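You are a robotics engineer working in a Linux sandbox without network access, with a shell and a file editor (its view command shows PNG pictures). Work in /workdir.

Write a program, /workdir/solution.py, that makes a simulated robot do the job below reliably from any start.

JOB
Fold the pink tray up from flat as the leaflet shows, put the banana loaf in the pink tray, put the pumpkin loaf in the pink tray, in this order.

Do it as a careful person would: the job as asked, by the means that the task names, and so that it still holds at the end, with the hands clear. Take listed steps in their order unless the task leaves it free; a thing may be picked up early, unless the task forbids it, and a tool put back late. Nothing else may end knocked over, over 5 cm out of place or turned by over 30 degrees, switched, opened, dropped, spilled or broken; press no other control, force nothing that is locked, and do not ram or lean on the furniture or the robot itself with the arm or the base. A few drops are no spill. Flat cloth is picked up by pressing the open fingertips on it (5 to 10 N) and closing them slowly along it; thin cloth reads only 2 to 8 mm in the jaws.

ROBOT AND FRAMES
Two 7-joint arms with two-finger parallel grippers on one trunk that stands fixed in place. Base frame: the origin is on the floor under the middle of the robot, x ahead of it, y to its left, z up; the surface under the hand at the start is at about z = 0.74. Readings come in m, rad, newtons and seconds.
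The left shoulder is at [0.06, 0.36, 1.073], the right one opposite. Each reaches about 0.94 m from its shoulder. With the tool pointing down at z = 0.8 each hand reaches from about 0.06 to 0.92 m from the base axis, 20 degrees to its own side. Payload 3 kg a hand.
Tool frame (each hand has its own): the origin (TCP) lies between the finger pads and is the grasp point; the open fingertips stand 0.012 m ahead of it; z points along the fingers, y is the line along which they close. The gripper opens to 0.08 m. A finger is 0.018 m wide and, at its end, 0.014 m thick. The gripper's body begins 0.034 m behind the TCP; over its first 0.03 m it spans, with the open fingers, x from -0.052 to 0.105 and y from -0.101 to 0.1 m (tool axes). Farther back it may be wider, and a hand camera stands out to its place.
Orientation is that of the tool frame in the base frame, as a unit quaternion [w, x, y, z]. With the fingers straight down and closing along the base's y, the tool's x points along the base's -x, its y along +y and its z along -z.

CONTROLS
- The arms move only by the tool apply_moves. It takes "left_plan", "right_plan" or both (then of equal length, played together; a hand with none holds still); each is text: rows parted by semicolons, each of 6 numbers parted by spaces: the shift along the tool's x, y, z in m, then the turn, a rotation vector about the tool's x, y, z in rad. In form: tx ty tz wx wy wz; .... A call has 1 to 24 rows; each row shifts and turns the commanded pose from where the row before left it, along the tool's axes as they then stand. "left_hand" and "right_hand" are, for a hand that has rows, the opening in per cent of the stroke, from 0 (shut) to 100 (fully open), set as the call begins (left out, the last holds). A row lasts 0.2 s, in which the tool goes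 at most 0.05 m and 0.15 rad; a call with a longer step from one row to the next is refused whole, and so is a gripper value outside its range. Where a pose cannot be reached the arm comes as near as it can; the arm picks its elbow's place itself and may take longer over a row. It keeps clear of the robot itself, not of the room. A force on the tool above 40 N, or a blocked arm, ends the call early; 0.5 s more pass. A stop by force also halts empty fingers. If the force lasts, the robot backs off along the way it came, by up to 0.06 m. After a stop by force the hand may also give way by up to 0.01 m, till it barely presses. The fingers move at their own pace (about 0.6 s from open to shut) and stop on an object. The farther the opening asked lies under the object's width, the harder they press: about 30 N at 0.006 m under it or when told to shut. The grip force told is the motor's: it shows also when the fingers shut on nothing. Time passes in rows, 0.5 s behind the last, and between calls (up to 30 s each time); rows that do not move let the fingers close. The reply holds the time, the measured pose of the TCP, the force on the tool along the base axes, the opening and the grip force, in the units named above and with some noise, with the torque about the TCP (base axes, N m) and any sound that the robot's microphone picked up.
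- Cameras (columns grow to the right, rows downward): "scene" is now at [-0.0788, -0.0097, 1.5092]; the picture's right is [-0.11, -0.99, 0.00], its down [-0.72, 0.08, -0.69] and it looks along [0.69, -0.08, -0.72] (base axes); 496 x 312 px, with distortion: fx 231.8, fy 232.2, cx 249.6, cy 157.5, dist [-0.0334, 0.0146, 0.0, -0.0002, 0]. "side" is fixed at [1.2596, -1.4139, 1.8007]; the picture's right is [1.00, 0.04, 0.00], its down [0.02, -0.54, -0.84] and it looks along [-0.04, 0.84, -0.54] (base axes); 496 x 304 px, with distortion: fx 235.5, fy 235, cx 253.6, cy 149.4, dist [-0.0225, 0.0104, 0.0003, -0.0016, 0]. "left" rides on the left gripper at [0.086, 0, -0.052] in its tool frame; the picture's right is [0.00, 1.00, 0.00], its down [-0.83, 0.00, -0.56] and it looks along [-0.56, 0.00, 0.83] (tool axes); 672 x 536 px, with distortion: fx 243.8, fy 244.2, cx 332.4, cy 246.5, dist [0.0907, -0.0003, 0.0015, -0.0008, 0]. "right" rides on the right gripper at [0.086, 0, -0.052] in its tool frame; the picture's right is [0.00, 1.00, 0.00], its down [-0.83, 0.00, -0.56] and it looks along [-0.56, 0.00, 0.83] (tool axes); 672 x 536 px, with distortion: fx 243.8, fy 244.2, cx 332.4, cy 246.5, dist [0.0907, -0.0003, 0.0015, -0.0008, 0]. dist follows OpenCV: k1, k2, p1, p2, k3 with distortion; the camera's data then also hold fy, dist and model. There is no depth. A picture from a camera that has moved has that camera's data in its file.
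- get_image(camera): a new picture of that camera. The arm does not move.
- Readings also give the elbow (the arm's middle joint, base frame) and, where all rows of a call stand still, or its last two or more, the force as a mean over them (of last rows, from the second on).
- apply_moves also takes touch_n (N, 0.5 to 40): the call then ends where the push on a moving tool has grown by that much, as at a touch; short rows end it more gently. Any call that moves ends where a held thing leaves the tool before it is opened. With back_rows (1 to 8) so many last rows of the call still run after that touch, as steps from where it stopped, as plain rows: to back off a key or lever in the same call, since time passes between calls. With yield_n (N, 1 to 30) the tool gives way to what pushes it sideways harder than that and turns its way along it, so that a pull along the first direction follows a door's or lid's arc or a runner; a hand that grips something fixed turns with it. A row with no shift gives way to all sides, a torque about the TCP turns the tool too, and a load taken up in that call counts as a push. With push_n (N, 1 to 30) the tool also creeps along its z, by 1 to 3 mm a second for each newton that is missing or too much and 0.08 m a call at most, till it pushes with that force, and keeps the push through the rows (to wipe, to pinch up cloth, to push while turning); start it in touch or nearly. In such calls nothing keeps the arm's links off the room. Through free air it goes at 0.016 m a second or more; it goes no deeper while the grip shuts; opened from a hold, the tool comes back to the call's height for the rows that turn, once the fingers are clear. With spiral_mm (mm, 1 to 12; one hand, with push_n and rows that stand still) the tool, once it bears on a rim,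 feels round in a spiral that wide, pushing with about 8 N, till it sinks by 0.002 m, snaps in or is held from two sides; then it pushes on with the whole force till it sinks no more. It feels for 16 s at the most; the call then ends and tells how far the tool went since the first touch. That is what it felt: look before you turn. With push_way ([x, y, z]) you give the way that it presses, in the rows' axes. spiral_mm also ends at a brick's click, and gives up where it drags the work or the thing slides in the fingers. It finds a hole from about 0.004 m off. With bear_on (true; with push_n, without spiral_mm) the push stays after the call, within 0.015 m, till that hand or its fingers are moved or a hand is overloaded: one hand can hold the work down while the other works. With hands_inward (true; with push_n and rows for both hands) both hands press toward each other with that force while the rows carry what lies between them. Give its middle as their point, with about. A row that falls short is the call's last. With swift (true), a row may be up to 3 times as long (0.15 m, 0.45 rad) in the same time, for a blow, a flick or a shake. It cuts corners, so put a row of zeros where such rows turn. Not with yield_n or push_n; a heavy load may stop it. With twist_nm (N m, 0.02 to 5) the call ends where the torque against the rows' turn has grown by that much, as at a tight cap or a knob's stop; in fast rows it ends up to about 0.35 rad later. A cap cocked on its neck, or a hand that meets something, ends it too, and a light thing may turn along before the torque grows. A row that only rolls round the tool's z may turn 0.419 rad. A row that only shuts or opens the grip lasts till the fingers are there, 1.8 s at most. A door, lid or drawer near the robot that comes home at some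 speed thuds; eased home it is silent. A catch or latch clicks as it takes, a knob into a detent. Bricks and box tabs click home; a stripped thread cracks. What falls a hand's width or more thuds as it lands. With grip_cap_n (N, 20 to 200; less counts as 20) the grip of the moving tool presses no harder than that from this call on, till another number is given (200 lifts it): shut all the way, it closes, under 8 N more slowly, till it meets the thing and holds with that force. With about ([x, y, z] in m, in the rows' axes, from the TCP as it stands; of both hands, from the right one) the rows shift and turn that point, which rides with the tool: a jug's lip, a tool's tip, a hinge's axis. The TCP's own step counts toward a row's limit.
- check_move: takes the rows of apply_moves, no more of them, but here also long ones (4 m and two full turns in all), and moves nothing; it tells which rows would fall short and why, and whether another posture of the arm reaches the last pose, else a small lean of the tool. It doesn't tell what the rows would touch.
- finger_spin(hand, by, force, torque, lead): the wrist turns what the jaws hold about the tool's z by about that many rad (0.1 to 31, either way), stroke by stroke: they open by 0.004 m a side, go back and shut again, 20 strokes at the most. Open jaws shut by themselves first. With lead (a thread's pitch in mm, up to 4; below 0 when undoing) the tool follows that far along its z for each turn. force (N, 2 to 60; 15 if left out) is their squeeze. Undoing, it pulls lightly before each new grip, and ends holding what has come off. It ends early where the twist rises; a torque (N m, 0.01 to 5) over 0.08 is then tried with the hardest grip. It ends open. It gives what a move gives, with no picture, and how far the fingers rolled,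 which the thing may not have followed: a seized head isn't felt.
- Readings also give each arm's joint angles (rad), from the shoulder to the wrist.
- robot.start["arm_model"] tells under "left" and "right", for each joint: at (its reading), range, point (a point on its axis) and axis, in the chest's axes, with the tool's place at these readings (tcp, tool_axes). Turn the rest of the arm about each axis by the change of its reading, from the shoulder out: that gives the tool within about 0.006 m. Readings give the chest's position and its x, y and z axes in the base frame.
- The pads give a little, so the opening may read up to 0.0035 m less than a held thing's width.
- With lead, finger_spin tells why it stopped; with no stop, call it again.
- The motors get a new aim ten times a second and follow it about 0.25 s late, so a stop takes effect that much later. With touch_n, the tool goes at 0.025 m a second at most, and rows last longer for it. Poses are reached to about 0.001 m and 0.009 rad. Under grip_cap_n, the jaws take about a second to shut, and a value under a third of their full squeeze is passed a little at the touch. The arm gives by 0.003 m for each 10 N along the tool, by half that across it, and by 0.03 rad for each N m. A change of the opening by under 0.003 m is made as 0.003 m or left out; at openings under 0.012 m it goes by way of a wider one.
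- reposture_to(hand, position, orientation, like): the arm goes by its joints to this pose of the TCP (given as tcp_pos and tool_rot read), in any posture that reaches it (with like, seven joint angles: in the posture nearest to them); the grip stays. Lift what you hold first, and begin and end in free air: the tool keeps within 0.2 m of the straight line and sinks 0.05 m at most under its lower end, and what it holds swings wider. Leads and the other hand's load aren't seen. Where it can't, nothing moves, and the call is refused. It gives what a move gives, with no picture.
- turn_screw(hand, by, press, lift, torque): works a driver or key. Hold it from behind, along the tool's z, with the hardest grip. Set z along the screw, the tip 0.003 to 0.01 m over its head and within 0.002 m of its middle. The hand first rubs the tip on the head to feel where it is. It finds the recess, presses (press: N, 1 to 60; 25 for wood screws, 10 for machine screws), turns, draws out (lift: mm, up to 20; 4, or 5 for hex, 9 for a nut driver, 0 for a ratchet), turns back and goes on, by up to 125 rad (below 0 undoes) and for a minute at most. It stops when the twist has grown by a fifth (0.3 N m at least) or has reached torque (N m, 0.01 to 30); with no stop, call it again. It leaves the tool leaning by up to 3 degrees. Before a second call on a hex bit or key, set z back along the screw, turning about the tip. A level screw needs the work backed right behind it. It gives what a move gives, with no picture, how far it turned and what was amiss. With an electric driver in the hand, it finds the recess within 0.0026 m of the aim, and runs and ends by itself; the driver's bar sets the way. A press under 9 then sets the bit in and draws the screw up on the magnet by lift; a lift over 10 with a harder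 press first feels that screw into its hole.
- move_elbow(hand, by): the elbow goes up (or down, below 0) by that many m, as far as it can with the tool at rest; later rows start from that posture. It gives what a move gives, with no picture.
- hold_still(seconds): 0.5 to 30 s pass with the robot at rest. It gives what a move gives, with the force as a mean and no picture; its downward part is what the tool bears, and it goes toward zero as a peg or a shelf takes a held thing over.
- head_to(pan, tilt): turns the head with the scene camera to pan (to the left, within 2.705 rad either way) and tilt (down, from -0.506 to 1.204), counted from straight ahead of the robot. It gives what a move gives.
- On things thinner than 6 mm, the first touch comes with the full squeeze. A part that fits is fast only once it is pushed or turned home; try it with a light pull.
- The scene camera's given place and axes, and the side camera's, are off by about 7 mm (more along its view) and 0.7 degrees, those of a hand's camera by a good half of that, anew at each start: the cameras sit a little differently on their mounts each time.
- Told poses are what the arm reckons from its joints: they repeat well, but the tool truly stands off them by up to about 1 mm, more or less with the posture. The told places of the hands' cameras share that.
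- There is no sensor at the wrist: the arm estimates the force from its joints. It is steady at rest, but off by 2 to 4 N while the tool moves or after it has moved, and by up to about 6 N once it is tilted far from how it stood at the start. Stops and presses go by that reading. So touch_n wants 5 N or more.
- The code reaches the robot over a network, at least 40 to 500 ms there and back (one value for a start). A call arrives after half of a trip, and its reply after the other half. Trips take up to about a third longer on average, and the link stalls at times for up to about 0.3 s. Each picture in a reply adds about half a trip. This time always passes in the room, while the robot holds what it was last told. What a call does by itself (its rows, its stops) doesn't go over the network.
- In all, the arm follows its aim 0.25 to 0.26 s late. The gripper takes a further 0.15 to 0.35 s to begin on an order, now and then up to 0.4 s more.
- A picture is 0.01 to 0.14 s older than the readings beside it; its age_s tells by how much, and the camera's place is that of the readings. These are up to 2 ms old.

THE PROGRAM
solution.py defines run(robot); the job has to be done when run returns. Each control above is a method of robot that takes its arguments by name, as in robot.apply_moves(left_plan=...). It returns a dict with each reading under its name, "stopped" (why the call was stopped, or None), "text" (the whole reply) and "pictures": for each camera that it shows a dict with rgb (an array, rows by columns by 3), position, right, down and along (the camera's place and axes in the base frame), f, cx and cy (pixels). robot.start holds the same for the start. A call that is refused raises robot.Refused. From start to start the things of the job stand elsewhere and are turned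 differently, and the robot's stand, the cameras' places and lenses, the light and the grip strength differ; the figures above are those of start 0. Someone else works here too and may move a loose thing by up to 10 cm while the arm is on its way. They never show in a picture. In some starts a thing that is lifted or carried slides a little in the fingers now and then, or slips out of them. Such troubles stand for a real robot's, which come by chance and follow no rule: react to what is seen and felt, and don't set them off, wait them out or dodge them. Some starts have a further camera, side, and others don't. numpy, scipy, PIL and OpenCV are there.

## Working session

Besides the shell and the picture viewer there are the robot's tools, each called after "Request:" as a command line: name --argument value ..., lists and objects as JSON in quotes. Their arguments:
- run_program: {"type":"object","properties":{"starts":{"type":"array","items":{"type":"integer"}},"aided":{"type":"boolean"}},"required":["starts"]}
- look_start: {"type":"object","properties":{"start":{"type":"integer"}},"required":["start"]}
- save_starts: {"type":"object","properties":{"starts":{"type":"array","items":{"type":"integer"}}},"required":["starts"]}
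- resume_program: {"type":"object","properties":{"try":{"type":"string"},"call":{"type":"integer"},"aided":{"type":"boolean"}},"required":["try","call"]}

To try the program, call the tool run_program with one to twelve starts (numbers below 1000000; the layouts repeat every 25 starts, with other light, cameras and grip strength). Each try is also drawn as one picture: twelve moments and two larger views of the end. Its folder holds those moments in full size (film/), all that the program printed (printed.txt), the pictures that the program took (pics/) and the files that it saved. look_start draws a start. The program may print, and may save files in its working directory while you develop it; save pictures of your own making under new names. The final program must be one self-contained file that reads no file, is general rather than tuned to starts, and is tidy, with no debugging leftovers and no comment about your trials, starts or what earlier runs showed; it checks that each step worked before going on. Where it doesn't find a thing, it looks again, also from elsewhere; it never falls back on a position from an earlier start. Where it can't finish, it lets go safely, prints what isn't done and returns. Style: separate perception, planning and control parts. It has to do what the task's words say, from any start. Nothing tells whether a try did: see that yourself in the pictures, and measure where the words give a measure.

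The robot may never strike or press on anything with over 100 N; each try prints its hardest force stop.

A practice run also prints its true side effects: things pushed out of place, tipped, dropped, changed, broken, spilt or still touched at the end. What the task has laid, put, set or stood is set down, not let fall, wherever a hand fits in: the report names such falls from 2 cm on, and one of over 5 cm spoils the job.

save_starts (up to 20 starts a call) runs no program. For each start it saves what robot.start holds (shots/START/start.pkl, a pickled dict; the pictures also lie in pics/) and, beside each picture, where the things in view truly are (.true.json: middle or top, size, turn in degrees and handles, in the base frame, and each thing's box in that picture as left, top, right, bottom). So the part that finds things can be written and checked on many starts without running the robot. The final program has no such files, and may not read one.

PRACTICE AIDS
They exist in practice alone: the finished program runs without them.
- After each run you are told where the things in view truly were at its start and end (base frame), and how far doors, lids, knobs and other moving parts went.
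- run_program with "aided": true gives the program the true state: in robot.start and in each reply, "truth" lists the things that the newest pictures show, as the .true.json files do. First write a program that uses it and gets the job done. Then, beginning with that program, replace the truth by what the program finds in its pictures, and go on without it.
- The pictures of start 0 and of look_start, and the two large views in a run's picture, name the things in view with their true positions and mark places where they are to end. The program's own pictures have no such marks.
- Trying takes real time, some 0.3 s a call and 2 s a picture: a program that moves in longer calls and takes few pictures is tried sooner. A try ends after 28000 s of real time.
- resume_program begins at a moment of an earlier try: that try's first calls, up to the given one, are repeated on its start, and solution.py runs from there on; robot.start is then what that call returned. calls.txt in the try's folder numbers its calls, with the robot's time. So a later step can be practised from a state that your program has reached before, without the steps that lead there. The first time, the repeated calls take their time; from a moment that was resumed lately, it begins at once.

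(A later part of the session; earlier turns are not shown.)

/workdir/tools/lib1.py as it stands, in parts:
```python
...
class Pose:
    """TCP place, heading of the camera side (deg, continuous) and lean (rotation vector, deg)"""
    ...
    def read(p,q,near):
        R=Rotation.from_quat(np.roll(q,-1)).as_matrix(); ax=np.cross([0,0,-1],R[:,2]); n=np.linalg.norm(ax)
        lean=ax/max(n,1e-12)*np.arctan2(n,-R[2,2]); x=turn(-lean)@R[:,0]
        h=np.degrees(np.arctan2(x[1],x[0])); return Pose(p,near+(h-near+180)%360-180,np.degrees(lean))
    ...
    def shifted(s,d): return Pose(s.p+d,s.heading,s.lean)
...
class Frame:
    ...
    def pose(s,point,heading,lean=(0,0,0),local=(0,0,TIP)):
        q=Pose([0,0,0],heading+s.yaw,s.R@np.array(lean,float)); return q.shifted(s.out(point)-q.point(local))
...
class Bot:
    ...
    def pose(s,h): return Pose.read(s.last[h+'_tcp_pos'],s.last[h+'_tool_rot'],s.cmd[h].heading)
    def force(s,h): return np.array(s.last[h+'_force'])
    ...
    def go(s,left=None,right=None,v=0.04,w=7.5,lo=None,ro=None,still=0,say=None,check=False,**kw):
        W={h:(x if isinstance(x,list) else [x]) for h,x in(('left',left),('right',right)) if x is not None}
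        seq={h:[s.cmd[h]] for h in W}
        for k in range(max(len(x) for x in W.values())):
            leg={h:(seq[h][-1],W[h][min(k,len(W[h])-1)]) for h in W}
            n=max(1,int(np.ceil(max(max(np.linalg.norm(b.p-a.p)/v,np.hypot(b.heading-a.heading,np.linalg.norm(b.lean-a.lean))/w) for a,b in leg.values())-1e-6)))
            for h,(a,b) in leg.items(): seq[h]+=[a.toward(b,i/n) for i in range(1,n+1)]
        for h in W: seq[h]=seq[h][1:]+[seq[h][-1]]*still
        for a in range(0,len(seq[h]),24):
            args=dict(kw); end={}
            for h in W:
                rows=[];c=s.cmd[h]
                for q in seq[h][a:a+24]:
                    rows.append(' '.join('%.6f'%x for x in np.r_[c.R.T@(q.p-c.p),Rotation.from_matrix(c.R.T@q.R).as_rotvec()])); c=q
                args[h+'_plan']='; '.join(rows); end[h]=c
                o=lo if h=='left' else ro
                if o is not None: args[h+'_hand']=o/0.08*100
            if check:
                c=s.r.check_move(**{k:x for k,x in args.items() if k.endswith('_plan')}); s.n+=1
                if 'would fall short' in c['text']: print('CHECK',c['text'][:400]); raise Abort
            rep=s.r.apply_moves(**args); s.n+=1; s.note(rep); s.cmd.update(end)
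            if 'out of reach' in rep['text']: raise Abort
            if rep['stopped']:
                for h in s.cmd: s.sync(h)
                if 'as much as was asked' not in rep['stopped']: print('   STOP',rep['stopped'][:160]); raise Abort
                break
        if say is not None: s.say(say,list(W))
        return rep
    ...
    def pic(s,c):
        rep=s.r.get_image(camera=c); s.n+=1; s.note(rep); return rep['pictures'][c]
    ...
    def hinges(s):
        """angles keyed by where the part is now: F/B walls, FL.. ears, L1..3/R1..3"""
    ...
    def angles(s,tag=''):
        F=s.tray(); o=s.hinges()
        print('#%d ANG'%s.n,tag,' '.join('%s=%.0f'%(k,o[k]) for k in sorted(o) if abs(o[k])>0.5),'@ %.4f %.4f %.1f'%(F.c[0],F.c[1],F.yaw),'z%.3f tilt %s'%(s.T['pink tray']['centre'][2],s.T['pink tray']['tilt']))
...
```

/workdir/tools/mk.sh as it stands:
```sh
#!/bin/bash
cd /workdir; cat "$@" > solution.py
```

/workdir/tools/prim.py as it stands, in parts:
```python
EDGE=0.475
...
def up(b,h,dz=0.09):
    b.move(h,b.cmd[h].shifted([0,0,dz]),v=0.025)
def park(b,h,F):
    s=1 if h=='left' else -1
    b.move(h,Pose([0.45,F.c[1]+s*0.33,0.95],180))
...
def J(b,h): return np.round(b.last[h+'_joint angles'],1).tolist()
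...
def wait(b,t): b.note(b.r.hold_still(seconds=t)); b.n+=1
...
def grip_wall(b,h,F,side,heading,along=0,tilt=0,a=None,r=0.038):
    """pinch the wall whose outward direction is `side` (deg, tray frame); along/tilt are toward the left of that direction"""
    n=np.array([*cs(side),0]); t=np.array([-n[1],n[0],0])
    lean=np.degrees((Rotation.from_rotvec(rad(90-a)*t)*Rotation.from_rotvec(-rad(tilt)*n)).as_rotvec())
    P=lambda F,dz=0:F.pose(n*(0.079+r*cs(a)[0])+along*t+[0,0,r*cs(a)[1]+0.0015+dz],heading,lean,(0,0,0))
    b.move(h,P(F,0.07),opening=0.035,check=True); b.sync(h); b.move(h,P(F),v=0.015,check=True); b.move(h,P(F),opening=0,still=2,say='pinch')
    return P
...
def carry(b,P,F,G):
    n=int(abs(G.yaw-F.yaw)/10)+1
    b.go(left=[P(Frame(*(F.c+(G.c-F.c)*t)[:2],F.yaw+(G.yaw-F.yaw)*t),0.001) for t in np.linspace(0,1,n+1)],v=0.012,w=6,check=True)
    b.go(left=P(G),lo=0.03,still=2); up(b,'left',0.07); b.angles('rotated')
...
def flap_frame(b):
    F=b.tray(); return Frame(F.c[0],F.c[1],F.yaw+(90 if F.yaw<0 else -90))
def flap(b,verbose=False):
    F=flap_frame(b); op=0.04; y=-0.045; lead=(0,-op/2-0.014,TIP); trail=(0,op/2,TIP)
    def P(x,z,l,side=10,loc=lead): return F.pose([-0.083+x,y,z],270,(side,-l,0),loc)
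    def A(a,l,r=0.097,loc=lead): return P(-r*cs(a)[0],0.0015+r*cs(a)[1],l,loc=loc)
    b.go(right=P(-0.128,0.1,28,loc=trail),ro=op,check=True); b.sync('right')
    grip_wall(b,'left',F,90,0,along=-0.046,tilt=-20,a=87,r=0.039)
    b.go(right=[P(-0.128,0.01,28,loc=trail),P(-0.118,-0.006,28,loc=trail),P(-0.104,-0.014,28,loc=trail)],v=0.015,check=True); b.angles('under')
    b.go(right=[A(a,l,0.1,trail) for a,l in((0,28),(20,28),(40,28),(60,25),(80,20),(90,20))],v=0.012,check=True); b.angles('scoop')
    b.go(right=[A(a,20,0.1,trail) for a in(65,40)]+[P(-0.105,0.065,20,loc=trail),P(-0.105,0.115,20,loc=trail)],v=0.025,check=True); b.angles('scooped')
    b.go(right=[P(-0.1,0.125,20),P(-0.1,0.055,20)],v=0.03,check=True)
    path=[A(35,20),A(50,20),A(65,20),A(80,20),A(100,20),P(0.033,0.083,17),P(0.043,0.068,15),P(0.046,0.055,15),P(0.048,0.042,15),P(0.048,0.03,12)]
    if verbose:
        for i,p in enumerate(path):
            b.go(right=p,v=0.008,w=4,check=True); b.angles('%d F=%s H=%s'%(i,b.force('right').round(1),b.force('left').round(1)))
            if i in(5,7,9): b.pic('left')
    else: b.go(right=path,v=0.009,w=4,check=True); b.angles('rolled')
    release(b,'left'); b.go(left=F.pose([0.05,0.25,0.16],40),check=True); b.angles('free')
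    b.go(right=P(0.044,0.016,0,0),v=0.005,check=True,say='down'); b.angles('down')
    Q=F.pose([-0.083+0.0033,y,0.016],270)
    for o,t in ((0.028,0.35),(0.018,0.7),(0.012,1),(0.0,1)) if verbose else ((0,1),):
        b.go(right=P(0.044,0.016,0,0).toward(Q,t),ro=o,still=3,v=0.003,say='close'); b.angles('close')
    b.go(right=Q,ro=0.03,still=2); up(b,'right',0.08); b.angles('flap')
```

Request:
resume_program --try "026_start0" --call 223 --aided true

```text
start 0: the program ran to its end; ended at 329 s after 8 calls; force stops 0; side effects: none; picture: runs/027_start0/film.png
truly, at the start (base frame, m): pink tray middle [0.682, 0.131, 0.741], turned -91.0 degrees; banana loaf middle [0.662, -0.221, 0.771], turned 102.0 degrees; pink tray inside top [0.686, 0.131, 0.743], turned -91.0 degrees; pumpkin loaf middle [0.572, -0.239, 0.771], turned 102.0 degrees; loaf board middle [0.617, -0.23, 0.744], turned 102.0 degrees; pink tray left front ear middle [0.58, 0.248, 0.741], turned to 0.0 degrees (shut 90.0, open 0.0); pink tray left outer wall middle [0.684, 0.241, 0.741], turned to 0.0 degrees (shut 90.0, open 0.0); pink tray left wall top middle [0.684, 0.271, 0.741], turned to 0.0 degrees (shut 90.0, open 0.0); pink tray left inner wall middle [0.685, 0.3, 0.741], turned to 0.0 degrees (shut 90.0, open 0.0); pink tray front wall middle [0.577, 0.132, 0.741], turned to 0.0 degrees (shut 90.0, open 0.0); pink tray left back ear middle [0.788, 0.245, 0.741], turned to 0.0 degrees (shut 90.0, open 0.0); pink tray right front ear middle [0.577, 0.017, 0.741], turned to 0.0 degrees (shut 90.0, open 0.0); pink tray back wall middle [0.788, 0.129, 0.741], turned to -0.0 degrees (shut 90.0, open 0.0); pink tray right inner wall middle [0.68, -0.038,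 0.741], turned to 0.0 degrees (shut 90.0, open 0.0); pink tray right outer wall middle [0.681, 0.021, 0.741], turned to 0.0 degrees (shut 90.0, open 0.0); pink tray right wall top middle [0.681, -0.009, 0.741], turned to 0.0 degrees (shut 90.0, open 0.0)
truly, at the end (base frame, m): pink tray middle [0.572, 0.188, 0.741], turned 180.0 degrees; banana loaf middle [0.662, -0.221, 0.771], turned 102.0 degrees; pink tray inside top [0.572, 0.184, 0.743], turned 180.0 degrees; pumpkin loaf middle [0.572, -0.239, 0.771], turned 102.0 degrees; pink tray right wall top middle [0.492, 0.188, 0.795], turned to 90.2 degrees (shut 90.0, open 0.0); pink tray right inner wall middle [0.495, 0.188, 0.768], turned to 89.1 degrees (shut 90.0, open 0.0); pink tray right outer wall middle [0.488, 0.189, 0.768], turned to 89.4 degrees (shut 90.0, open 0.0); pink tray right back ear middle [0.492, 0.144, 0.768], turned to 89.6 degrees (shut 90.0, open 0.0); pink tray back wall middle [0.572, 0.108, 0.768], turned to 87.9 degrees (shut 90.0, open 0.0); pink tray front wall middle [0.572, 0.268, 0.768], turned to 87.9 degrees (shut 90.0, open 0.0); pink tray left back ear middle [0.657, 0.144, 0.768], turned to 81.8 degrees (shut 90.0, open 0.0); pink tray left front ear middle [0.658, 0.233, 0.768], turned to 80.2 degrees (shut 90.0, open 0.0); pink tray left outer wall middle [0.682, 0.188, 0.742], turned to 0.1 degrees (shut 90.0, open 0.0); pink tray left wall top middle [0.712, 0.188, 0.742], turned to -0.2 degrees (shut 90.0, open 0.0); pink tray left inner wall middle [0.741, 0.188, 0.742], turned to 0.2 degrees (shut 90.0, open 0.0); loaf board middle [0.617, -0.23, 0.744], turned 102.0 degrees
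truly, parts that move: pink tray left front ear turns from 90 (shut) to 0 (open) degrees: 0 at the start, 0 to 80.4 on the way, 80.2 at the end; pink tray left outer wall turns from 90 (shut) to 0 (open) degrees: 0 at the start, 0 to 0.3 on the way, 0.1 at the end; pink tray left wall top turns from 90 (shut) to 0 (open) degrees: 0 at the start, -0.2 to 0 on the way, -0.2 at the end; pink tray left inner wall turns from 90 (shut) to 0 (open) degrees: 0 at the start, 0 to 0.2 on the way, 0.2 at the end; pink tray front wall turns from 90 (shut) to 0 (open) degrees: 0 at the start, 0 to 87.9 on the way, 87.9 at the end; pink tray left back ear turns from 90 (shut) to 0 (open) degrees: 0 at the start, 0 to 82 on the way, 81.8 at the end; pink tray right front ear turns from 90 (shut) to 0 (open) degrees: 0 at the start, 0 to 0 on the way, 0 at the end; pink tray back wall turns from 90 (shut) to 0 (open) degrees: -0 at the start, -0 to 87.9 on the way, 87.9 at the end
   NOTE 2 heard: click, click
    touch {'R2': 80.8, 'R3': 98.3, 'R1': 89.5} op 0.0000/22 [-0.4 -0.6 -0.5] z 0.8093 [('heard', 'click, click')]
    press {'R2': 80.8, 'R3': 98.3, 'R1': 89.5} op 0.0000/22 [-0.3  0.4  4.2] z 0.8090 []
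    press {'R2': 80.8, 'R3': 98.3, 'R1': 90.2} op 0.0000/22 [-0.8 -1.5  9.8] z 0.8088 []
    press {'R2': 84.6, 'R3': 94.6, 'R1': 90.5} op 0.0000/22 [-1.1 -3.3 13.8] z 0.8084 []
    press {'R2': 87.1, 'R3': 92.1, 'R1': 90.5} op 0.0000/22 [-2.5 -5.5 19.5] z 0.8080 []
    press {'R2': 90.1, 'R3': 89.1, 'R1': 90.5} op 0.0000/22 [-4.1 -7.8 25.4] z 0.8077 []
    after {'R2': 90.2, 'R3': 89.1, 'R1': 89.4} op 0.0000/22 [-0.7 -1.5 -1.6] z 0.8544 []
```

```bash
cd /workdir
cat > tools/e7.py <<'E'
def fine(b,tag):
    o=b.hinges(); print('   ',tag,{k:o[k] for k in o if k[0] in 'LR' and abs(o[k])>5},'op %.4f/%.0f'%(b.last['right_opening'],b.last['right_finger_force']),b.force('right').round(1),'z %.4f'%b.pose('right').p[2],b.last.get('heard',''))
def main(robot):
    b=Bot(robot)
    for h,n in(('left',40),('right',270)): b.cmd[h]=Pose.read(b.last[h+'_tcp_pos'],b.last[h+'_tool_rot'],n)
    b.go(right=b.cmd['right'],ro=0.0,still=4,grip_cap_n=20); fine(b,'cap')
    for i in range(6):
        b.go(right=b.cmd['right'].shifted([0,0,-0.002]),v=0.001,still=2); fine(b,'down')
    wait(b,3); fine(b,'wait')
    b.go(right=b.cmd['right'].shifted([0,0,0.008]),v=0.002,still=2); fine(b,'back')
    b.go(right=b.cmd['right'],ro=0.03,still=2,grip_cap_n=200); fine(b,'open'); up(b,'right',0.08); b.angles('after')
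    F=flap_frame(b)
    b.go(right=F.pose([-0.08,0,0.075],270),ro=0,still=2)
    r=b.go(right=F.pose([-0.08,0,0.045],270),v=0.002,touch_n=6); fine(b,'touch')
    r=b.go(right=b.cmd['right'].shifted([0,0,-0.014]),v=0.002,still=4); fine(b,'press')
    up(b,'right',0.06); fine(b,'after')
    park(b,'right',F)
    F=flap_frame(b); P=grip_wall(b,'left',F,90,0,a=88); print(J(b,'left'))
    carry(b,P,F,Frame(EDGE+0.096,0.19,180))
    print(J(b,'left'),J(b,'right'))
E
tools/mk.sh tools/lib1.py tools/prim.py tools/e7.py
```

```text
(no output)
```

Request:
resume_program --try "024_start0" --call 213 --aided true

```text
start 0: the program ran to its end; ended at 347 s after 27 calls; force stops 0; side effects: none; picture: runs/028_start0/film.png
truly, at the start (base frame, m): pink tray middle [0.682, 0.131, 0.741], turned -91.0 degrees; banana loaf middle [0.662, -0.221, 0.771], turned 102.0 degrees; pink tray inside top [0.686, 0.131, 0.743], turned -91.0 degrees; pumpkin loaf middle [0.572, -0.239, 0.771], turned 102.0 degrees; loaf board middle [0.617, -0.23, 0.744], turned 102.0 degrees; pink tray left front ear middle [0.58, 0.248, 0.741], turned to 0.0 degrees (shut 90.0, open 0.0); pink tray left outer wall middle [0.684, 0.241, 0.741], turned to 0.0 degrees (shut 90.0, open 0.0); pink tray left wall top middle [0.684, 0.271, 0.741], turned to 0.0 degrees (shut 90.0, open 0.0); pink tray left inner wall middle [0.685, 0.3, 0.741], turned to 0.0 degrees (shut 90.0, open 0.0); pink tray front wall middle [0.577, 0.132, 0.741], turned to 0.0 degrees (shut 90.0, open 0.0); pink tray left back ear middle [0.788, 0.245, 0.741], turned to 0.0 degrees (shut 90.0, open 0.0); pink tray right front ear middle [0.577, 0.017, 0.741], turned to 0.0 degrees (shut 90.0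, open 0.0); pink tray back wall middle [0.788, 0.129, 0.741], turned to -0.0 degrees (shut 90.0, open 0.0); pink tray right inner wall middle [0.68, -0.038, 0.741], turned to 0.0 degrees (shut 90.0, open 0.0); pink tray right outer wall middle [0.681, 0.021, 0.741], turned to 0.0 degrees (shut 90.0, open 0.0); pink tray right wall top middle [0.681, -0.009, 0.741], turned to 0.0 degrees (shut 90.0, open 0.0)
truly, at the end (base frame, m): pink tray middle [0.57, 0.189, 0.741], turned 0.0 degrees; banana loaf middle [0.662, -0.221, 0.771], turned 102.0 degrees; pink tray inside top [0.57, 0.193, 0.743], turned 0.0 degrees; pumpkin loaf middle [0.572, -0.239, 0.771], turned 102.0 degrees; pink tray front wall middle [0.57, 0.109, 0.768], turned to 88.2 degrees (shut 90.0, open 0.0); pink tray left front ear middle [0.484, 0.144, 0.768], turned to 80.2 degrees (shut 90.0, open 0.0); pink tray right wall top middle [0.65, 0.189, 0.795], turned to 89.3 degrees (shut 90.0, open 0.0); pink tray right inner wall middle [0.646, 0.189, 0.768], turned to 89.9 degrees (shut 90.0, open 0.0); pink tray right outer wall middle [0.653, 0.189, 0.768], turned to 89.5 degrees (shut 90.0, open 0.0); pink tray left back ear middle [0.485, 0.233, 0.768], turned to 81.8 degrees (shut 90.0, open 0.0); pink tray left outer wall middle [0.46, 0.188, 0.742], turned to 0.2 degrees (shut 90.0, open 0.0); pink tray back wall middle [0.57, 0.268, 0.768], turned to 88.0 degrees (shut 90.0, open 0.0); pink tray left wall top middle [0.43, 0.188, 0.742], turned to -0.2 degrees (shut 90.0, open 0.0); pink tray left inner wall middle [0.401, 0.188, 0.742], turned to 0.2 degrees (shut 90.0, open 0.0); loaf board middle [0.617, -0.23, 0.744], turned 102.0 degrees; bake sale leaflet middle [0.973, 0.122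, 0.873], turned -89.0 degrees
truly, parts that move: pink tray left front ear turns from 90 (shut) to 0 (open) degrees: 0 at the start, 0 to 80.4 on the way, 80.2 at the end; pink tray left outer wall turns from 90 (shut) to 0 (open) degrees: 0 at the start, 0 to 0.3 on the way, 0.2 at the end; pink tray left wall top turns from 90 (shut) to 0 (open) degrees: 0 at the start, -0.2 to 0 on the way, -0.2 at the end; pink tray left inner wall turns from 90 (shut) to 0 (open) degrees: 0 at the start, 0 to 0.2 on the way, 0.2 at the end; pink tray front wall turns from 90 (shut) to 0 (open) degrees: 0 at the start, 0 to 88.2 on the way, 88.2 at the end; pink tray left back ear turns from 90 (shut) to 0 (open) degrees: 0 at the start, 0 to 82 on the way, 81.8 at the end; pink tray right front ear turns from 90 (shut) to 0 (open) degrees: 0 at the start, 0 to 0 on the way, 0 at the end; pink tray back wall turns from 90 (shut) to 0 (open) degrees: -0 at the start, -0 to 88 on the way, 88 at the end
    cap {'R1': 89.9, 'R3': 108.6, 'R2': 71.5} op 0.0093/18 [-0.4 -1.1  2.1] z 0.7691 
    down {'R1': 89.9, 'R3': 108.5, 'R2': 71.6} op 0.0093/18 [-1.6 -2.9  6.4] z 0.7691 
    down {'R1': 89.9, 'R3': 108.2, 'R2': 71.9} op 0.0093/18 [-2.9 -4.5 10.6] z 0.7691 
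    down {'R1': 90.0, 'R3': 107.6, 'R2': 72.5} op 0.0093/18 [-3.2 -5.3 12.6] z 0.7690 
    down {'R1': 90.0, 'R3': 101.1, 'R2': 79.2} op 0.0093/18 [-4.1 -6.9 16.4] z 0.7681 
   NOTE 6 heard: click, click
    down {'R1': 90.2, 'R3': 100.2, 'R2': 80.2} op 0.0093/19 [-3.3 -4.8 18.2] z 0.7672 click, click
    down {'R1': 90.2, 'R3': 100.0, 'R2': 80.5} op 0.0093/18 [-3.8 -5.2 20.4] z 0.7662 
    wait {'R1': 90.2, 'R3': 99.9, 'R2': 80.5} op 0.0093/19 [-3.9 -4.9 20.4] z 0.7660 
    back {'R1': 89.9, 'R3': 99.9, 'R2': 80.5} op 0.0093/18 [-0.4  0.3  3.9] z 0.7660 
    open {'R1': 89.5, 'R3': 98.7, 'R2': 80.4} op 0.0304/0 [ 0.  -1.1 -0.8] z 0.7660 
#11 ANG after B=88 BL=82 BR=90 F=88 FL=80 R1=90 R2=80 R3=99 @ 0.5720 0.1880 -90.0 z0.741 tilt 0
    touch {'R1': 89.5, 'R3': 98.6, 'R2': 80.5} op 0.0000/21 [ 0.1 -0.6  0.5] z 0.8094 
    press {'R1': 90.5, 'R3': 89.9, 'R2': 89.3} op 0.0000/20 [-3.  -7.3 24.7] z 0.8081 
    after {'R1': 89.4, 'R3': 89.9, 'R2': 89.3} op 0.0000/21 [-0.6 -0.5 -1.4] z 0.8549 
#21 pinch t=335.9 l p=[0.5718 0.2677 0.7789] err=[-0.2 -0.6 -0.6] F=[1.4 1.1 2.3] op=0.0029/30 
[0.0, 0.5, 0.1, 2.3, -0.1, 0.4, -2.9]
#27 ANG rotated B=88 BR=80 F=88 FL=90 FR=82 L1=90 L2=89 L3=90 @ 0.5700 0.1890 -90.0 z0.741 tilt 0
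[1.2, 0.5, -0.7, 2.1, 0.5, 0.7, 0.1] [-0.6, -0.3, 1.2, 2.5, 0.4, 0.7, 0.2]
```

```bash
cd /workdir; tail -1 runs/028_start0/calls.txt; python3 - <<'E'
s=open('tools/prim.py').read()
i=s.index("    b.go(right=Q,ro=0.03,still=2); up(b,'right',0.08); b.angles('flap')")
s=s[:i]+'''    b.go(right=Q,ro=0.0,still=2,grip_cap_n=20)
    b.go(right=Q.shifted([0,0,-0.012]),v=0.001,still=5,say='pull'); b.angles('pull')
    b.go(right=Q.shifted([0,0,-0.004]),v=0.002); b.go(right=b.cmd['right'],ro=0.03,still=2,grip_cap_n=200); up(b,'right',0.07); b.angles('flap')
    b.go(right=F.pose([-0.08,0,0.075],270),ro=0,still=2)
    b.go(right=F.pose([-0.08,0,0.045],270),v=0.002,touch_n=6)
    b.go(right=b.cmd['right'].shifted([0,0,-0.014]),v=0.002,still=4,say='press'); up(b,'right',0.07); b.angles('pressed')
'''
open('tools/prim.py','w').write(s)
E
cat > tools/e7.py <<'E'
def main(robot):
    b=Bot(robot)
    for h,n in(('left',180),('right',180)): b.cmd[h]=Pose.read(b.last[h+'_tcp_pos'],b.last[h+'_tool_rot'],n)
    b.go(left=Pose([0.6,0.36,0.93],30))
    flap(b,True); b.go(right=Pose([0.6,-0.2,0.95],180)); b.pic('right'); b.pic('scene')
E
tools/mk.sh tools/lib1.py tools/prim.py tools/e7.py
```

```text
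240 347.3 s apply_moves
```

Request:
resume_program --try "028_start0" --call 240 --aided true

```text
start 0: the program ran to its end; ended at 392 s after 46 calls; force stops 0; side effects: sale tray left side is still touched; sale tray left inner is still touched; picture: runs/029_start0/film.png
truly, at the start (base frame, m): pink tray middle [0.682, 0.131, 0.741], turned -91.0 degrees; banana loaf middle [0.662, -0.221, 0.771], turned 102.0 degrees; pink tray inside top [0.686, 0.131, 0.743], turned -91.0 degrees; pumpkin loaf middle [0.572, -0.239, 0.771], turned 102.0 degrees; loaf board middle [0.617, -0.23, 0.744], turned 102.0 degrees; pink tray left front ear middle [0.58, 0.248, 0.741], turned to 0.0 degrees (shut 90.0, open 0.0); pink tray left outer wall middle [0.684, 0.241, 0.741], turned to 0.0 degrees (shut 90.0, open 0.0); pink tray left wall top middle [0.684, 0.271, 0.741], turned to 0.0 degrees (shut 90.0, open 0.0); pink tray left inner wall middle [0.685, 0.3, 0.741], turned to 0.0 degrees (shut 90.0, open 0.0); pink tray front wall middle [0.577, 0.132, 0.741], turned to 0.0 degrees (shut 90.0, open 0.0); pink tray left back ear middle [0.788, 0.245, 0.741], turned to 0.0 degrees (shut 90.0, open 0.0); pink tray right front ear middle [0.577, 0.017, 0.741], turned to 0.0 degrees (shut 90.0, open 0.0); pink tray back wall middle [0.788, 0.129, 0.741], turned to -0.0 degrees (shut 90.0, open 0.0); pink tray right inner wall middle [0.68, -0.038, 0.741], turned to 0.0 degrees (shut 90.0, open 0.0); pink tray right outer wall middle [0.681, 0.021, 0.741], turned to 0.0 degrees (shut 90.0, open 0.0); pink tray right wall top middle [0.681, -0.009, 0.741], turned to 0.0 degrees (shut 90.0, open 0.0)
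truly, at the end (base frame, m): pink tray middle [0.566, 0.189, 0.741], turned 0.0 degrees; banana loaf middle [0.662, -0.221, 0.771], turned 102.0 degrees; pink tray inside top [0.566, 0.193, 0.743], turned 0.0 degrees; pumpkin loaf middle [0.572, -0.239, 0.771], turned 102.0 degrees; pink tray left inner wall middle [0.5, 0.189, 0.769], turned to 55.8 degrees (shut 90.0, open 0.0); pink tray left outer wall middle [0.483, 0.189, 0.768], turned to 90.4 degrees (shut 90.0, open 0.0); pink tray left wall top middle [0.486, 0.189, 0.794], turned to 99.5 degrees (shut 90.0, open 0.0); pink tray front wall middle [0.565, 0.109, 0.768], turned to 87.9 degrees (shut 90.0, open 0.0); pink tray left back ear middle [0.486, 0.234, 0.768], turned to 90.0 degrees (shut 90.0, open 0.0); pink tray back wall middle [0.566, 0.269, 0.768], turned to 87.9 degrees (shut 90.0, open 0.0); pink tray right inner wall middle [0.642, 0.189, 0.768], turned to 89.9 degrees (shut 90.0, open 0.0); pink tray right wall top middle [0.646, 0.189, 0.795], turned to 89.3 degrees (shut 90.0, open 0.0); pink tray right outer wall middle [0.649, 0.189, 0.768], turned to 89.4 degrees (shut 90.0, open 0.0); loaf board middle [0.617, -0.23, 0.744], turned 102.0 degrees
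truly, parts that move: pink tray left front ear turns from 90 (shut) to 0 (open) degrees: 0 at the start, 0 to 90.1 on the way, 90 at the end; pink tray left outer wall turns from 90 (shut) to 0 (open) degrees: 0 at the start, -0.2 to 90.5 on the way, 90.4 at the end; pink tray left wall top turns from 90 (shut) to 0 (open) degrees: 0 at the start, -0.2 to 99.9 on the way, 99.5 at the end; pink tray left inner wall turns from 90 (shut) to 0 (open) degrees: 0 at the start, 0 to 55.8 on the way, 55.8 at the end; pink tray front wall turns from 90 (shut) to 0 (open) degrees: 0 at the start, 0 to 88.2 on the way, 87.9 at the end; pink tray left back ear turns from 90 (shut) to 0 (open) degrees: 0 at the start, 0 to 90.1 on the way, 90 at the end; pink tray right front ear turns from 90 (shut) to 0 (open) degrees: 0 at the start, 0 to 0 on the way, 0 at the end; pink tray back wall turns from 90 (shut) to 0 (open) degrees: -0 at the start, -0 to 88.3 on the way, 87.9 at the end
#8 pinch t=360.3 l p=[0.6158 0.2703 0.7803] err=[-0.2  0.3 -0.1] F=[-0.1  1.4 -1.8] op=0.0029/31 
#10 ANG under B=88 BR=80 F=88 FL=90 FR=82 L1=90 L2=89 L3=90 @ 0.5710 0.1890 -89.0 z0.742 tilt 0
#12 ANG scoop B=87 BR=89 F=88 FL=90 FR=89 L1=90 L2=89 L3=90 R1=84 R2=6 R3=6 @ 0.5710 0.1880 -89.0 z0.744 tilt 1
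#14 ANG scooped B=88 BR=84 F=88 FL=90 FR=85 L1=89 L2=89 L3=90 R1=39 R2=1 R3=1 @ 0.5700 0.1890 -90.0 z0.743 tilt 1
#18 ANG 0 F=[-1.4 -1.9 -0.4] H=[ 0.2  0.1 -3.2] B=88 BR=84 F=88 FL=90 FR=85 L1=90 L2=89 L3=90 R1=42 R2=1 R3=1 @ 0.5700 0.1900 -90.0 z0.742 tilt 0
#20 ANG 1 F=[ 0.1 -1.7 -1.9] H=[-0.5 -0.5 -2.8] B=88 BR=86 F=88 FL=90 FR=86 L1=90 L2=89 L3=90 R1=54 R2=2 R3=1 @ 0.5700 0.1890 -90.0 z0.743 tilt 1
#22 ANG 2 F=[ 0.6 -0.3 -2. ] H=[-0.8  0.2 -2.3] B=88 BR=87 F=88 FL=90 FR=88 L1=89 L2=89 L3=90 R1=65 R2=3 R3=2 @ 0.5700 0.1890 -90.0 z0.743 tilt 1
#24 ANG 3 F=[-0.9 -1.3 -2.2] H=[-1.  -0.1 -1.8] B=88 BR=88 F=88 FL=90 FR=89 L1=89 L2=89 L3=90 R1=77 R2=4 R3=3 @ 0.5710 0.1890 -89.0 z0.743 tilt 1
#26 ANG 4 F=[-3.6 -1.8 -1.7] H=[ 2.5 -0.1 -0.8] B=88 BR=90 F=88 FL=90 FR=90 L1=89 L2=89 L3=90 R1=90 R2=12 R3=9 @ 0.5720 0.1890 -89.0 z0.743 tilt 1
#28 ANG 5 F=[-1.9 -2.1 -1.3] H=[ 2.8 -0.7 -0.5] B=88 BR=90 F=88 FL=90 FR=90 L1=89 L2=89 L3=90 R1=90 R2=38 R3=13 @ 0.5720 0.1900 -89.0 z0.742 tilt 0
#31 ANG 6 F=[-2.3 -1.8  2.1] H=[ 3.8 -1.4 -0.8] B=88 BR=90 F=88 FL=90 FR=90 L1=89 L2=89 L3=90 R1=90 R2=64 R3=12 @ 0.5720 0.1890 -89.0 z0.742 tilt 0
#33 ANG 7 F=[-1.5 -1.9  2.8] H=[ 2.8 -1.4 -0.7] B=88 BR=90 F=88 FL=90 FR=90 L1=90 L2=89 L3=90 R1=90 R2=90 R3=10 @ 0.5710 0.1890 -89.0 z0.742 tilt 0
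#36 ANG 8 F=[-0.1 -2.9  4. ] H=[ 3.2 -1.4 -0.5] B=88 BR=90 F=88 FL=90 FR=90 L1=90 L2=89 L3=90 R1=90 R2=100 R3=19 @ 0.5710 0.1890 -89.0 z0.742 tilt 0
#38 ANG 9 F=[ 0.9 -0.9  2.2] H=[ 1.4 -2.2 -0.6] B=88 BR=90 F=88 FL=90 FR=90 L1=90 L2=89 L3=90 R1=90 R2=100 R3=34 @ 0.5700 0.1890 -90.0 z0.742 tilt 0
#43 ANG free B=88 BR=90 F=88 FL=90 FR=90 L1=89 L2=89 L3=90 R1=90 R2=99 R3=33 @ 0.5680 0.1890 -90.0 z0.741 tilt 0
#45 down t=390.3 r p=[0.4961 0.1436 0.7681] err=[-0.9 -0.4  0.1] F=[ 0.1 -1.   1.1] op=0.0403/1 
#45 ANG down B=88 BL=90 BR=90 F=88 FL=90 L1=90 L2=100 L3=41 R1=89 R2=89 R3=90 @ 0.5610 0.1880 89.0 z0.741 tilt 0
   STOP stopped in row 4 (right hand): the held thing left the tool; the commanded pose is now the measured one
abort
```

```bash
cd /workdir && tail -3 runs/029_start0/calls.txt; cat > tools/e7.py <<'E'
def main(robot):
    b=Bot(robot)
    for h,n in(('left',40),('right',270)): b.cmd[h]=Pose.read(b.last[h+'_tcp_pos'],b.last[h+'_tool_rot'],n)
    Q=b.cmd['right']
    b.go(right=Q,ro=0.0,still=4,say='shut'); b.angles('shut')
    b.go(right=Q,ro=0.0,still=2,grip_cap_n=20)
    b.go(right=Q.shifted([0,0,-0.012]),v=0.001,still=5,say='pull'); b.angles('pull')
    b.go(right=Q.shifted([0,0,-0.004]),v=0.002); b.go(right=b.cmd['right'],ro=0.03,still=2,grip_cap_n=200); up(b,'right',0.07); b.angles('flap')
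    F=flap_frame(b)
    b.go(right=F.pose([-0.08,0,0.075],270),ro=0,still=2)
    b.go(right=F.pose([-0.08,0,0.045],270),v=0.002,touch_n=6)
    b.go(right=b.cmd['right'].shifted([0,0,-0.014]),v=0.002,still=4,say='press'); up(b,'right',0.07); b.angles('pressed')
    b.go(right=Pose([0.62,-0.2,0.95],180),ro=0.08); b.pic('right'); b.pic('scene')
    b.go(right=Pose([0.62,-0.22,0.87],192)); b.pic('right')
    b.go(right=Pose([0.6,-0.2,0.85],282)); b.pic('right')
E
tools/mk.sh tools/lib1.py tools/prim.py tools/e7.py
```

```text
284 389.1 s check_move
285 390.3 s apply_moves
286 391.6 s apply_moves
```

Request:
resume_program --try "029_start0" --call 285 --aided true

```text
start 0: the program ran to its end; ended at 419 s after 17 calls; force stops 0; side effects: none; picture: runs/030_start0/film.png
truly, at the start (base frame, m): pink tray middle [0.682, 0.131, 0.741], turned -91.0 degrees; banana loaf middle [0.662, -0.221, 0.771], turned 102.0 degrees; pink tray inside top [0.686, 0.131, 0.743], turned -91.0 degrees; pumpkin loaf middle [0.572, -0.239, 0.771], turned 102.0 degrees; loaf board middle [0.617, -0.23, 0.744], turned 102.0 degrees; pink tray left front ear middle [0.58, 0.248, 0.741], turned to 0.0 degrees (shut 90.0, open 0.0); pink tray left outer wall middle [0.684, 0.241, 0.741], turned to 0.0 degrees (shut 90.0, open 0.0); pink tray left wall top middle [0.684, 0.271, 0.741], turned to 0.0 degrees (shut 90.0, open 0.0); pink tray left inner wall middle [0.685, 0.3, 0.741], turned to 0.0 degrees (shut 90.0, open 0.0); pink tray front wall middle [0.577, 0.132, 0.741], turned to 0.0 degrees (shut 90.0, open 0.0); pink tray left back ear middle [0.788, 0.245, 0.741], turned to 0.0 degrees (shut 90.0, open 0.0); pink tray right front ear middle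 [0.577, 0.017, 0.741], turned to 0.0 degrees (shut 90.0, open 0.0); pink tray back wall middle [0.788, 0.129, 0.741], turned to -0.0 degrees (shut 90.0, open 0.0); pink tray right inner wall middle [0.68, -0.038, 0.741], turned to 0.0 degrees (shut 90.0, open 0.0); pink tray right outer wall middle [0.681, 0.021, 0.741], turned to 0.0 degrees (shut 90.0, open 0.0); pink tray right wall top middle [0.681, -0.009, 0.741], turned to 0.0 degrees (shut 90.0, open 0.0)
truly, at the end (base frame, m): pink tray middle [0.577, 0.189, 0.741], turned 0.0 degrees; banana loaf middle [0.662, -0.221, 0.771], turned 102.0 degrees; pink tray inside top [0.577, 0.193, 0.743], turned 0.0 degrees; pumpkin loaf middle [0.572, -0.239, 0.771], turned 102.0 degrees; loaf board middle [0.617, -0.23, 0.744], turned 102.0 degrees; pink tray back wall middle [0.577, 0.268, 0.768], turned to 89.3 degrees (shut 90.0, open 0.0); pink tray right back ear middle [0.657, 0.232, 0.767], turned to 89.6 degrees (shut 90.0, open 0.0); pink tray right wall top middle [0.657, 0.188, 0.795], turned to 89.3 degrees (shut 90.0, open 0.0); pink tray left back ear middle [0.497, 0.233, 0.767], turned to 89.6 degrees (shut 90.0, open 0.0); pink tray right inner wall middle [0.653, 0.188, 0.768], turned to 89.9 degrees (shut 90.0, open 0.0); pink tray right outer wall middle [0.66, 0.188, 0.768], turned to 89.5 degrees (shut 90.0, open 0.0); pink tray left wall top middle [0.496, 0.189, 0.795], turned to 89.0 degrees (shut 90.0, open 0.0); pink tray left inner wall middle [0.5, 0.189, 0.769], turned to 90.3 degrees (shut 90.0, open 0.0); pink tray left outer wall middle [0.493, 0.189, 0.768], turned to 89.5 degrees (shut 90.0, open 0.0); pink tray front wall middle [0.576, 0.11, 0.768], turned to 89.3 degrees (shut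 90.0, open 0.0); pink tray right front ear middle [0.657, 0.145, 0.767], turned to 89.6 degrees (shut 90.0, open 0.0)
truly, parts that move: pink tray left front ear turns from 90 (shut) to 0 (open) degrees: 0 at the start, 0 to 90.1 on the way, 89.6 at the end; pink tray left outer wall turns from 90 (shut) to 0 (open) degrees: 0 at the start, -0.2 to 90.5 on the way, 89.5 at the end; pink tray left wall top turns from 90 (shut) to 0 (open) degrees: 0 at the start, -0.2 to 99.9 on the way, 89 at the end; pink tray left inner wall turns from 90 (shut) to 0 (open) degrees: 0 at the start, 0 to 109.3 on the way, 90.3 at the end; pink tray front wall turns from 90 (shut) to 0 (open) degrees: 0 at the start, 0 to 89.3 on the way, 89.3 at the end; pink tray left back ear turns from 90 (shut) to 0 (open) degrees: 0 at the start, 0 to 90.1 on the way, 89.6 at the end; pink tray right front ear turns from 90 (shut) to 0 (open) degrees: 0 at the start, 0 to 89.6 on the way, 89.6 at the end; pink tray back wall turns from 90 (shut) to 0 (open) degrees: -0 at the start, -0 to 89.3 on the way, 89.3 at the end
#1 shut t=392.7 r p=[0.4966 0.1433 0.7692] err=[ 0.4 -0.3  1.1] F=[ 0.3 -0.6  1.5] op=0.0092/30 
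#1 ANG shut B=88 BL=90 BR=90 F=88 FL=90 FR=90 L1=89 L3=90 R1=90 R2=71 R3=109 @ 0.5770 0.1890 -90.0 z0.742 tilt 0
   NOTE 3 heard: click, click
#3 pull t=397.9 r p=[0.4974 0.1441 0.7665] err=[ 1.2  0.5 10.4] F=[-3.1 -5.3 19.6] op=0.0093/18 
#3 ANG pull B=89 BL=90 BR=90 F=89 FL=90 FR=90 L1=90 L3=90 R1=90 R2=81 R3=100 @ 0.5770 0.1890 -90.0 z0.742 tilt 0
#6 ANG flap B=89 BL=90 BR=90 F=89 FL=90 FR=90 L1=90 L3=90 R1=90 R2=81 R3=98 @ 0.5770 0.1890 -90.0 z0.741 tilt 0
#9 press t=409.8 r p=[0.4995 0.189  0.8079] err=[ 1.3 -0.5 12.8] F=[-1.2 -5.7 23.9] op=0.0000/21 
#10 ANG pressed B=89 BL=90 BR=90 F=89 FL=90 FR=90 L1=90 L3=90 R1=90 R2=89 R3=90 @ 0.5770 0.1890 -90.0 z0.741 tilt 0
```

```bash
cd /workdir; tail -9 runs/030_start0/calls.txt; ls runs/030_start0/pics; python3 - <<'E'
import cv2,glob,numpy as np
f=sorted(glob.glob('/workdir/runs/030_start0/pics/*_right.png'))
cv2.imwrite('/tmp/z.png',np.hstack([cv2.imread(x) for x in f[-2:]]))
E
```

```text
294 409.8 s apply_moves
295 411.0 s apply_moves
296 414.2 s apply_moves
297 414.2 s get_image
298 414.4 s get_image
299 415.6 s apply_moves
300 415.7 s get_image
301 418.7 s apply_moves
302 418.8 s get_image
345_right.json
345_right.png
346_scene.json
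346_scene.png
348_right.json
348_right.png
350_right.json
350_right.png
```

View /tmp/z.png

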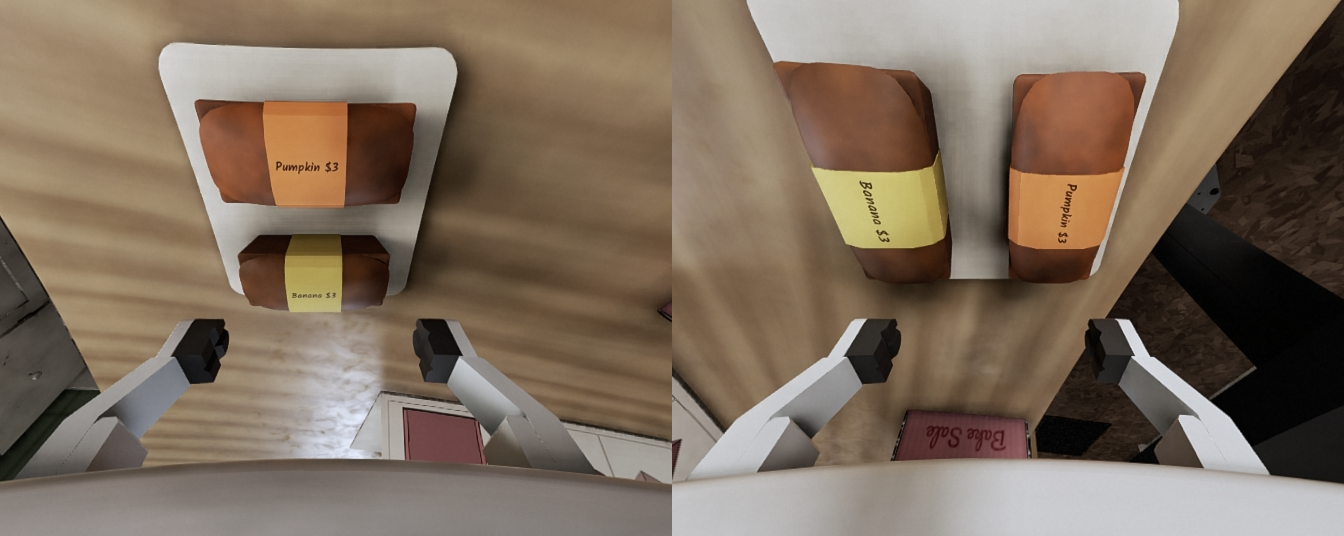

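```bash
cd /workdir && cat > tools/e7.py <<'E'
def main(robot):
    b=Bot(robot)
    for h,n in(('left',40),('right',270)): b.cmd[h]=Pose.read(b.last[h+'_tcp_pos'],b.last[h+'_tool_rot'],n)
    for name,z in(('banana loaf',0.030),('pumpkin loaf',0.036)):
        t=b.T[name]; L=Frame(t['centre'][0],t['centre'][1],t['yaw'])
        b.go(right=[L.pose([0,0,0.1],180),L.pose([0,0,z],180)],ro=0.07,v=0.025)
        for o in(0.06,0.057,0.054,0.051,0.048,0.045):
            b.go(right=b.cmd['right'],ro=o,still=3); print(name,o,b.last['right_opening'],b.last['right_finger_force'])
            if b.last['right_finger_force']>3.5: break
        b.pic('right'); b.go(right=b.cmd['right'].shifted([0,0,0.03]),v=0.008,still=3,say='lift'); print(b.last['right_mean force']); b.pic('right'); print(b.T[name])
        b.go(right=b.cmd['right'].shifted([0,0,-0.03]),v=0.008); b.go(right=b.cmd['right'],ro=0.07,still=2); up(b,'right',0.07)
    # top height and touch
    b.go(right=L.pose([0,0,0.07],180),ro=0,still=3)
    for z in np.arange(0.056,0.050,-0.001):
        b.go(right=L.pose([0,0,z],180),v=0.002,still=3); print(z,b.pose('right').p[2],b.last['right_mean force'])
    up(b,'right',0.07)
E
tools/mk.sh tools/lib1.py tools/prim.py tools/e7.py
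```

```text
(no output)
```

Request:
resume_program --try "030_start0" --call 302 --aided true

```text
start 0: the program ran to its end; ended at 427 s after 5 calls; force stops 0; side effects: bs banana is still touched; picture: runs/031_start0/film.png
truly, at the start (base frame, m): pink tray middle [0.682, 0.131, 0.741], turned -91.0 degrees; banana loaf middle [0.662, -0.221, 0.771], turned 102.0 degrees; pink tray inside top [0.686, 0.131, 0.743], turned -91.0 degrees; pumpkin loaf middle [0.572, -0.239, 0.771], turned 102.0 degrees; loaf board middle [0.617, -0.23, 0.744], turned 102.0 degrees; pink tray left front ear middle [0.58, 0.248, 0.741], turned to 0.0 degrees (shut 90.0, open 0.0); pink tray left outer wall middle [0.684, 0.241, 0.741], turned to 0.0 degrees (shut 90.0, open 0.0); pink tray left wall top middle [0.684, 0.271, 0.741], turned to 0.0 degrees (shut 90.0, open 0.0); pink tray left inner wall middle [0.685, 0.3, 0.741], turned to 0.0 degrees (shut 90.0, open 0.0); pink tray front wall middle [0.577, 0.132, 0.741], turned to 0.0 degrees (shut 90.0, open 0.0); pink tray left back ear middle [0.788, 0.245, 0.741], turned to 0.0 degrees (shut 90.0, open 0.0); pink tray right front ear middle [0.577, 0.017, 0.741], turned to 0.0 degrees (shut 90.0, open 0.0); pink tray back wall middle [0.788, 0.129, 0.741], turned to -0.0 degrees (shut 90.0, open 0.0); pink tray right inner wall middle [0.68, -0.038, 0.741], turned to 0.0 degrees (shut 90.0, open 0.0); pink tray right outer wall middle [0.681, 0.021, 0.741], turned to 0.0 degrees (shut 90.0, open 0.0); pink tray right wall top middle [0.681, -0.009, 0.741], turned to 0.0 degrees (shut 90.0, open 0.0)
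truly, at the end (base frame, m): pink tray middle [0.577, 0.189, 0.741], turned 0.0 degrees; banana loaf middle [0.662, -0.221, 0.771], turned 102.0 degrees; pink tray inside top [0.577, 0.193, 0.743], turned 0.0 degrees; pumpkin loaf middle [0.572, -0.239, 0.771], turned 102.0 degrees; loaf board middle [0.617, -0.23, 0.744], turned 102.0 degrees; pink tray back wall middle [0.577, 0.268, 0.768], turned to 89.3 degrees (shut 90.0, open 0.0); pink tray right back ear middle [0.657, 0.232, 0.767], turned to 89.6 degrees (shut 90.0, open 0.0); pink tray right wall top middle [0.657, 0.188, 0.795], turned to 89.3 degrees (shut 90.0, open 0.0); pink tray right inner wall middle [0.653, 0.188, 0.768], turned to 89.9 degrees (shut 90.0, open 0.0); pink tray right outer wall middle [0.66, 0.188, 0.768], turned to 89.5 degrees (shut 90.0, open 0.0); pink tray left wall top middle [0.496, 0.189, 0.795], turned to 89.0 degrees (shut 90.0, open 0.0); pink tray left inner wall middle [0.5, 0.189, 0.769], turned to 90.3 degrees (shut 90.0, open 0.0); pink tray left outer wall middle [0.493, 0.189, 0.768], turned to 89.5 degrees (shut 90.0, open 0.0); pink tray front wall middle [0.576, 0.11, 0.768], turned to 89.3 degrees (shut 90.0, open 0.0); screw band middle [0.99, -0.352, 0.551], turned -90.0 degrees
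truly, parts that move: pink tray left front ear turns from 90 (shut) to 0 (open) degrees: 0 at the start, 0 to 90 on the way, 89.6 at the end; pink tray left outer wall turns from 90 (shut) to 0 (open) degrees: 0 at the start, 0 to 90.5 on the way, 89.5 at the end; pink tray left wall top turns from 90 (shut) to 0 (open) degrees: 0 at the start, 0 to 99.6 on the way, 89 at the end; pink tray left inner wall turns from 90 (shut) to 0 (open) degrees: 0 at the start, 0 to 109.3 on the way, 90.3 at the end; pink tray front wall turns from 90 (shut) to 0 (open) degrees: 0 at the start, 0 to 89.3 on the way, 89.3 at the end; pink tray left back ear turns from 90 (shut) to 0 (open) degrees: 0 at the start, 0 to 0 on the way, 0 at the end; pink tray right front ear turns from 90 (shut) to 0 (open) degrees: 0 at the start, 0 to 0 on the way, 0 at the end; pink tray back wall turns from 90 (shut) to 0 (open) degrees: -0 at the start, -0 to 89.3 on the way, 89.3 at the end
   NOTE 0 taken
banana loaf 0.06 0.06 0.1
banana loaf 0.057 0.057 0.0
banana loaf 0.054 0.054 0.3
   STOP stopped in row 4 (right hand): the held thing left the tool; the commanded pose is now the measured one
abort
```

```bash
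cd /workdir && python3 - <<'E'
s=open('tools/lib1.py').read()
s=s.replace("""                if 'as much as was asked' not in rep['stopped']:""","""                if 'held thing left' in rep['stopped']: print('   LEFT-TOOL'); break
                if 'as much as was asked' not in rep['stopped']:""")
open('tools/lib1.py','w').write(s)
E
tools/mk.sh tools/lib1.py tools/prim.py tools/e7.py
```

```text
(no output)
```

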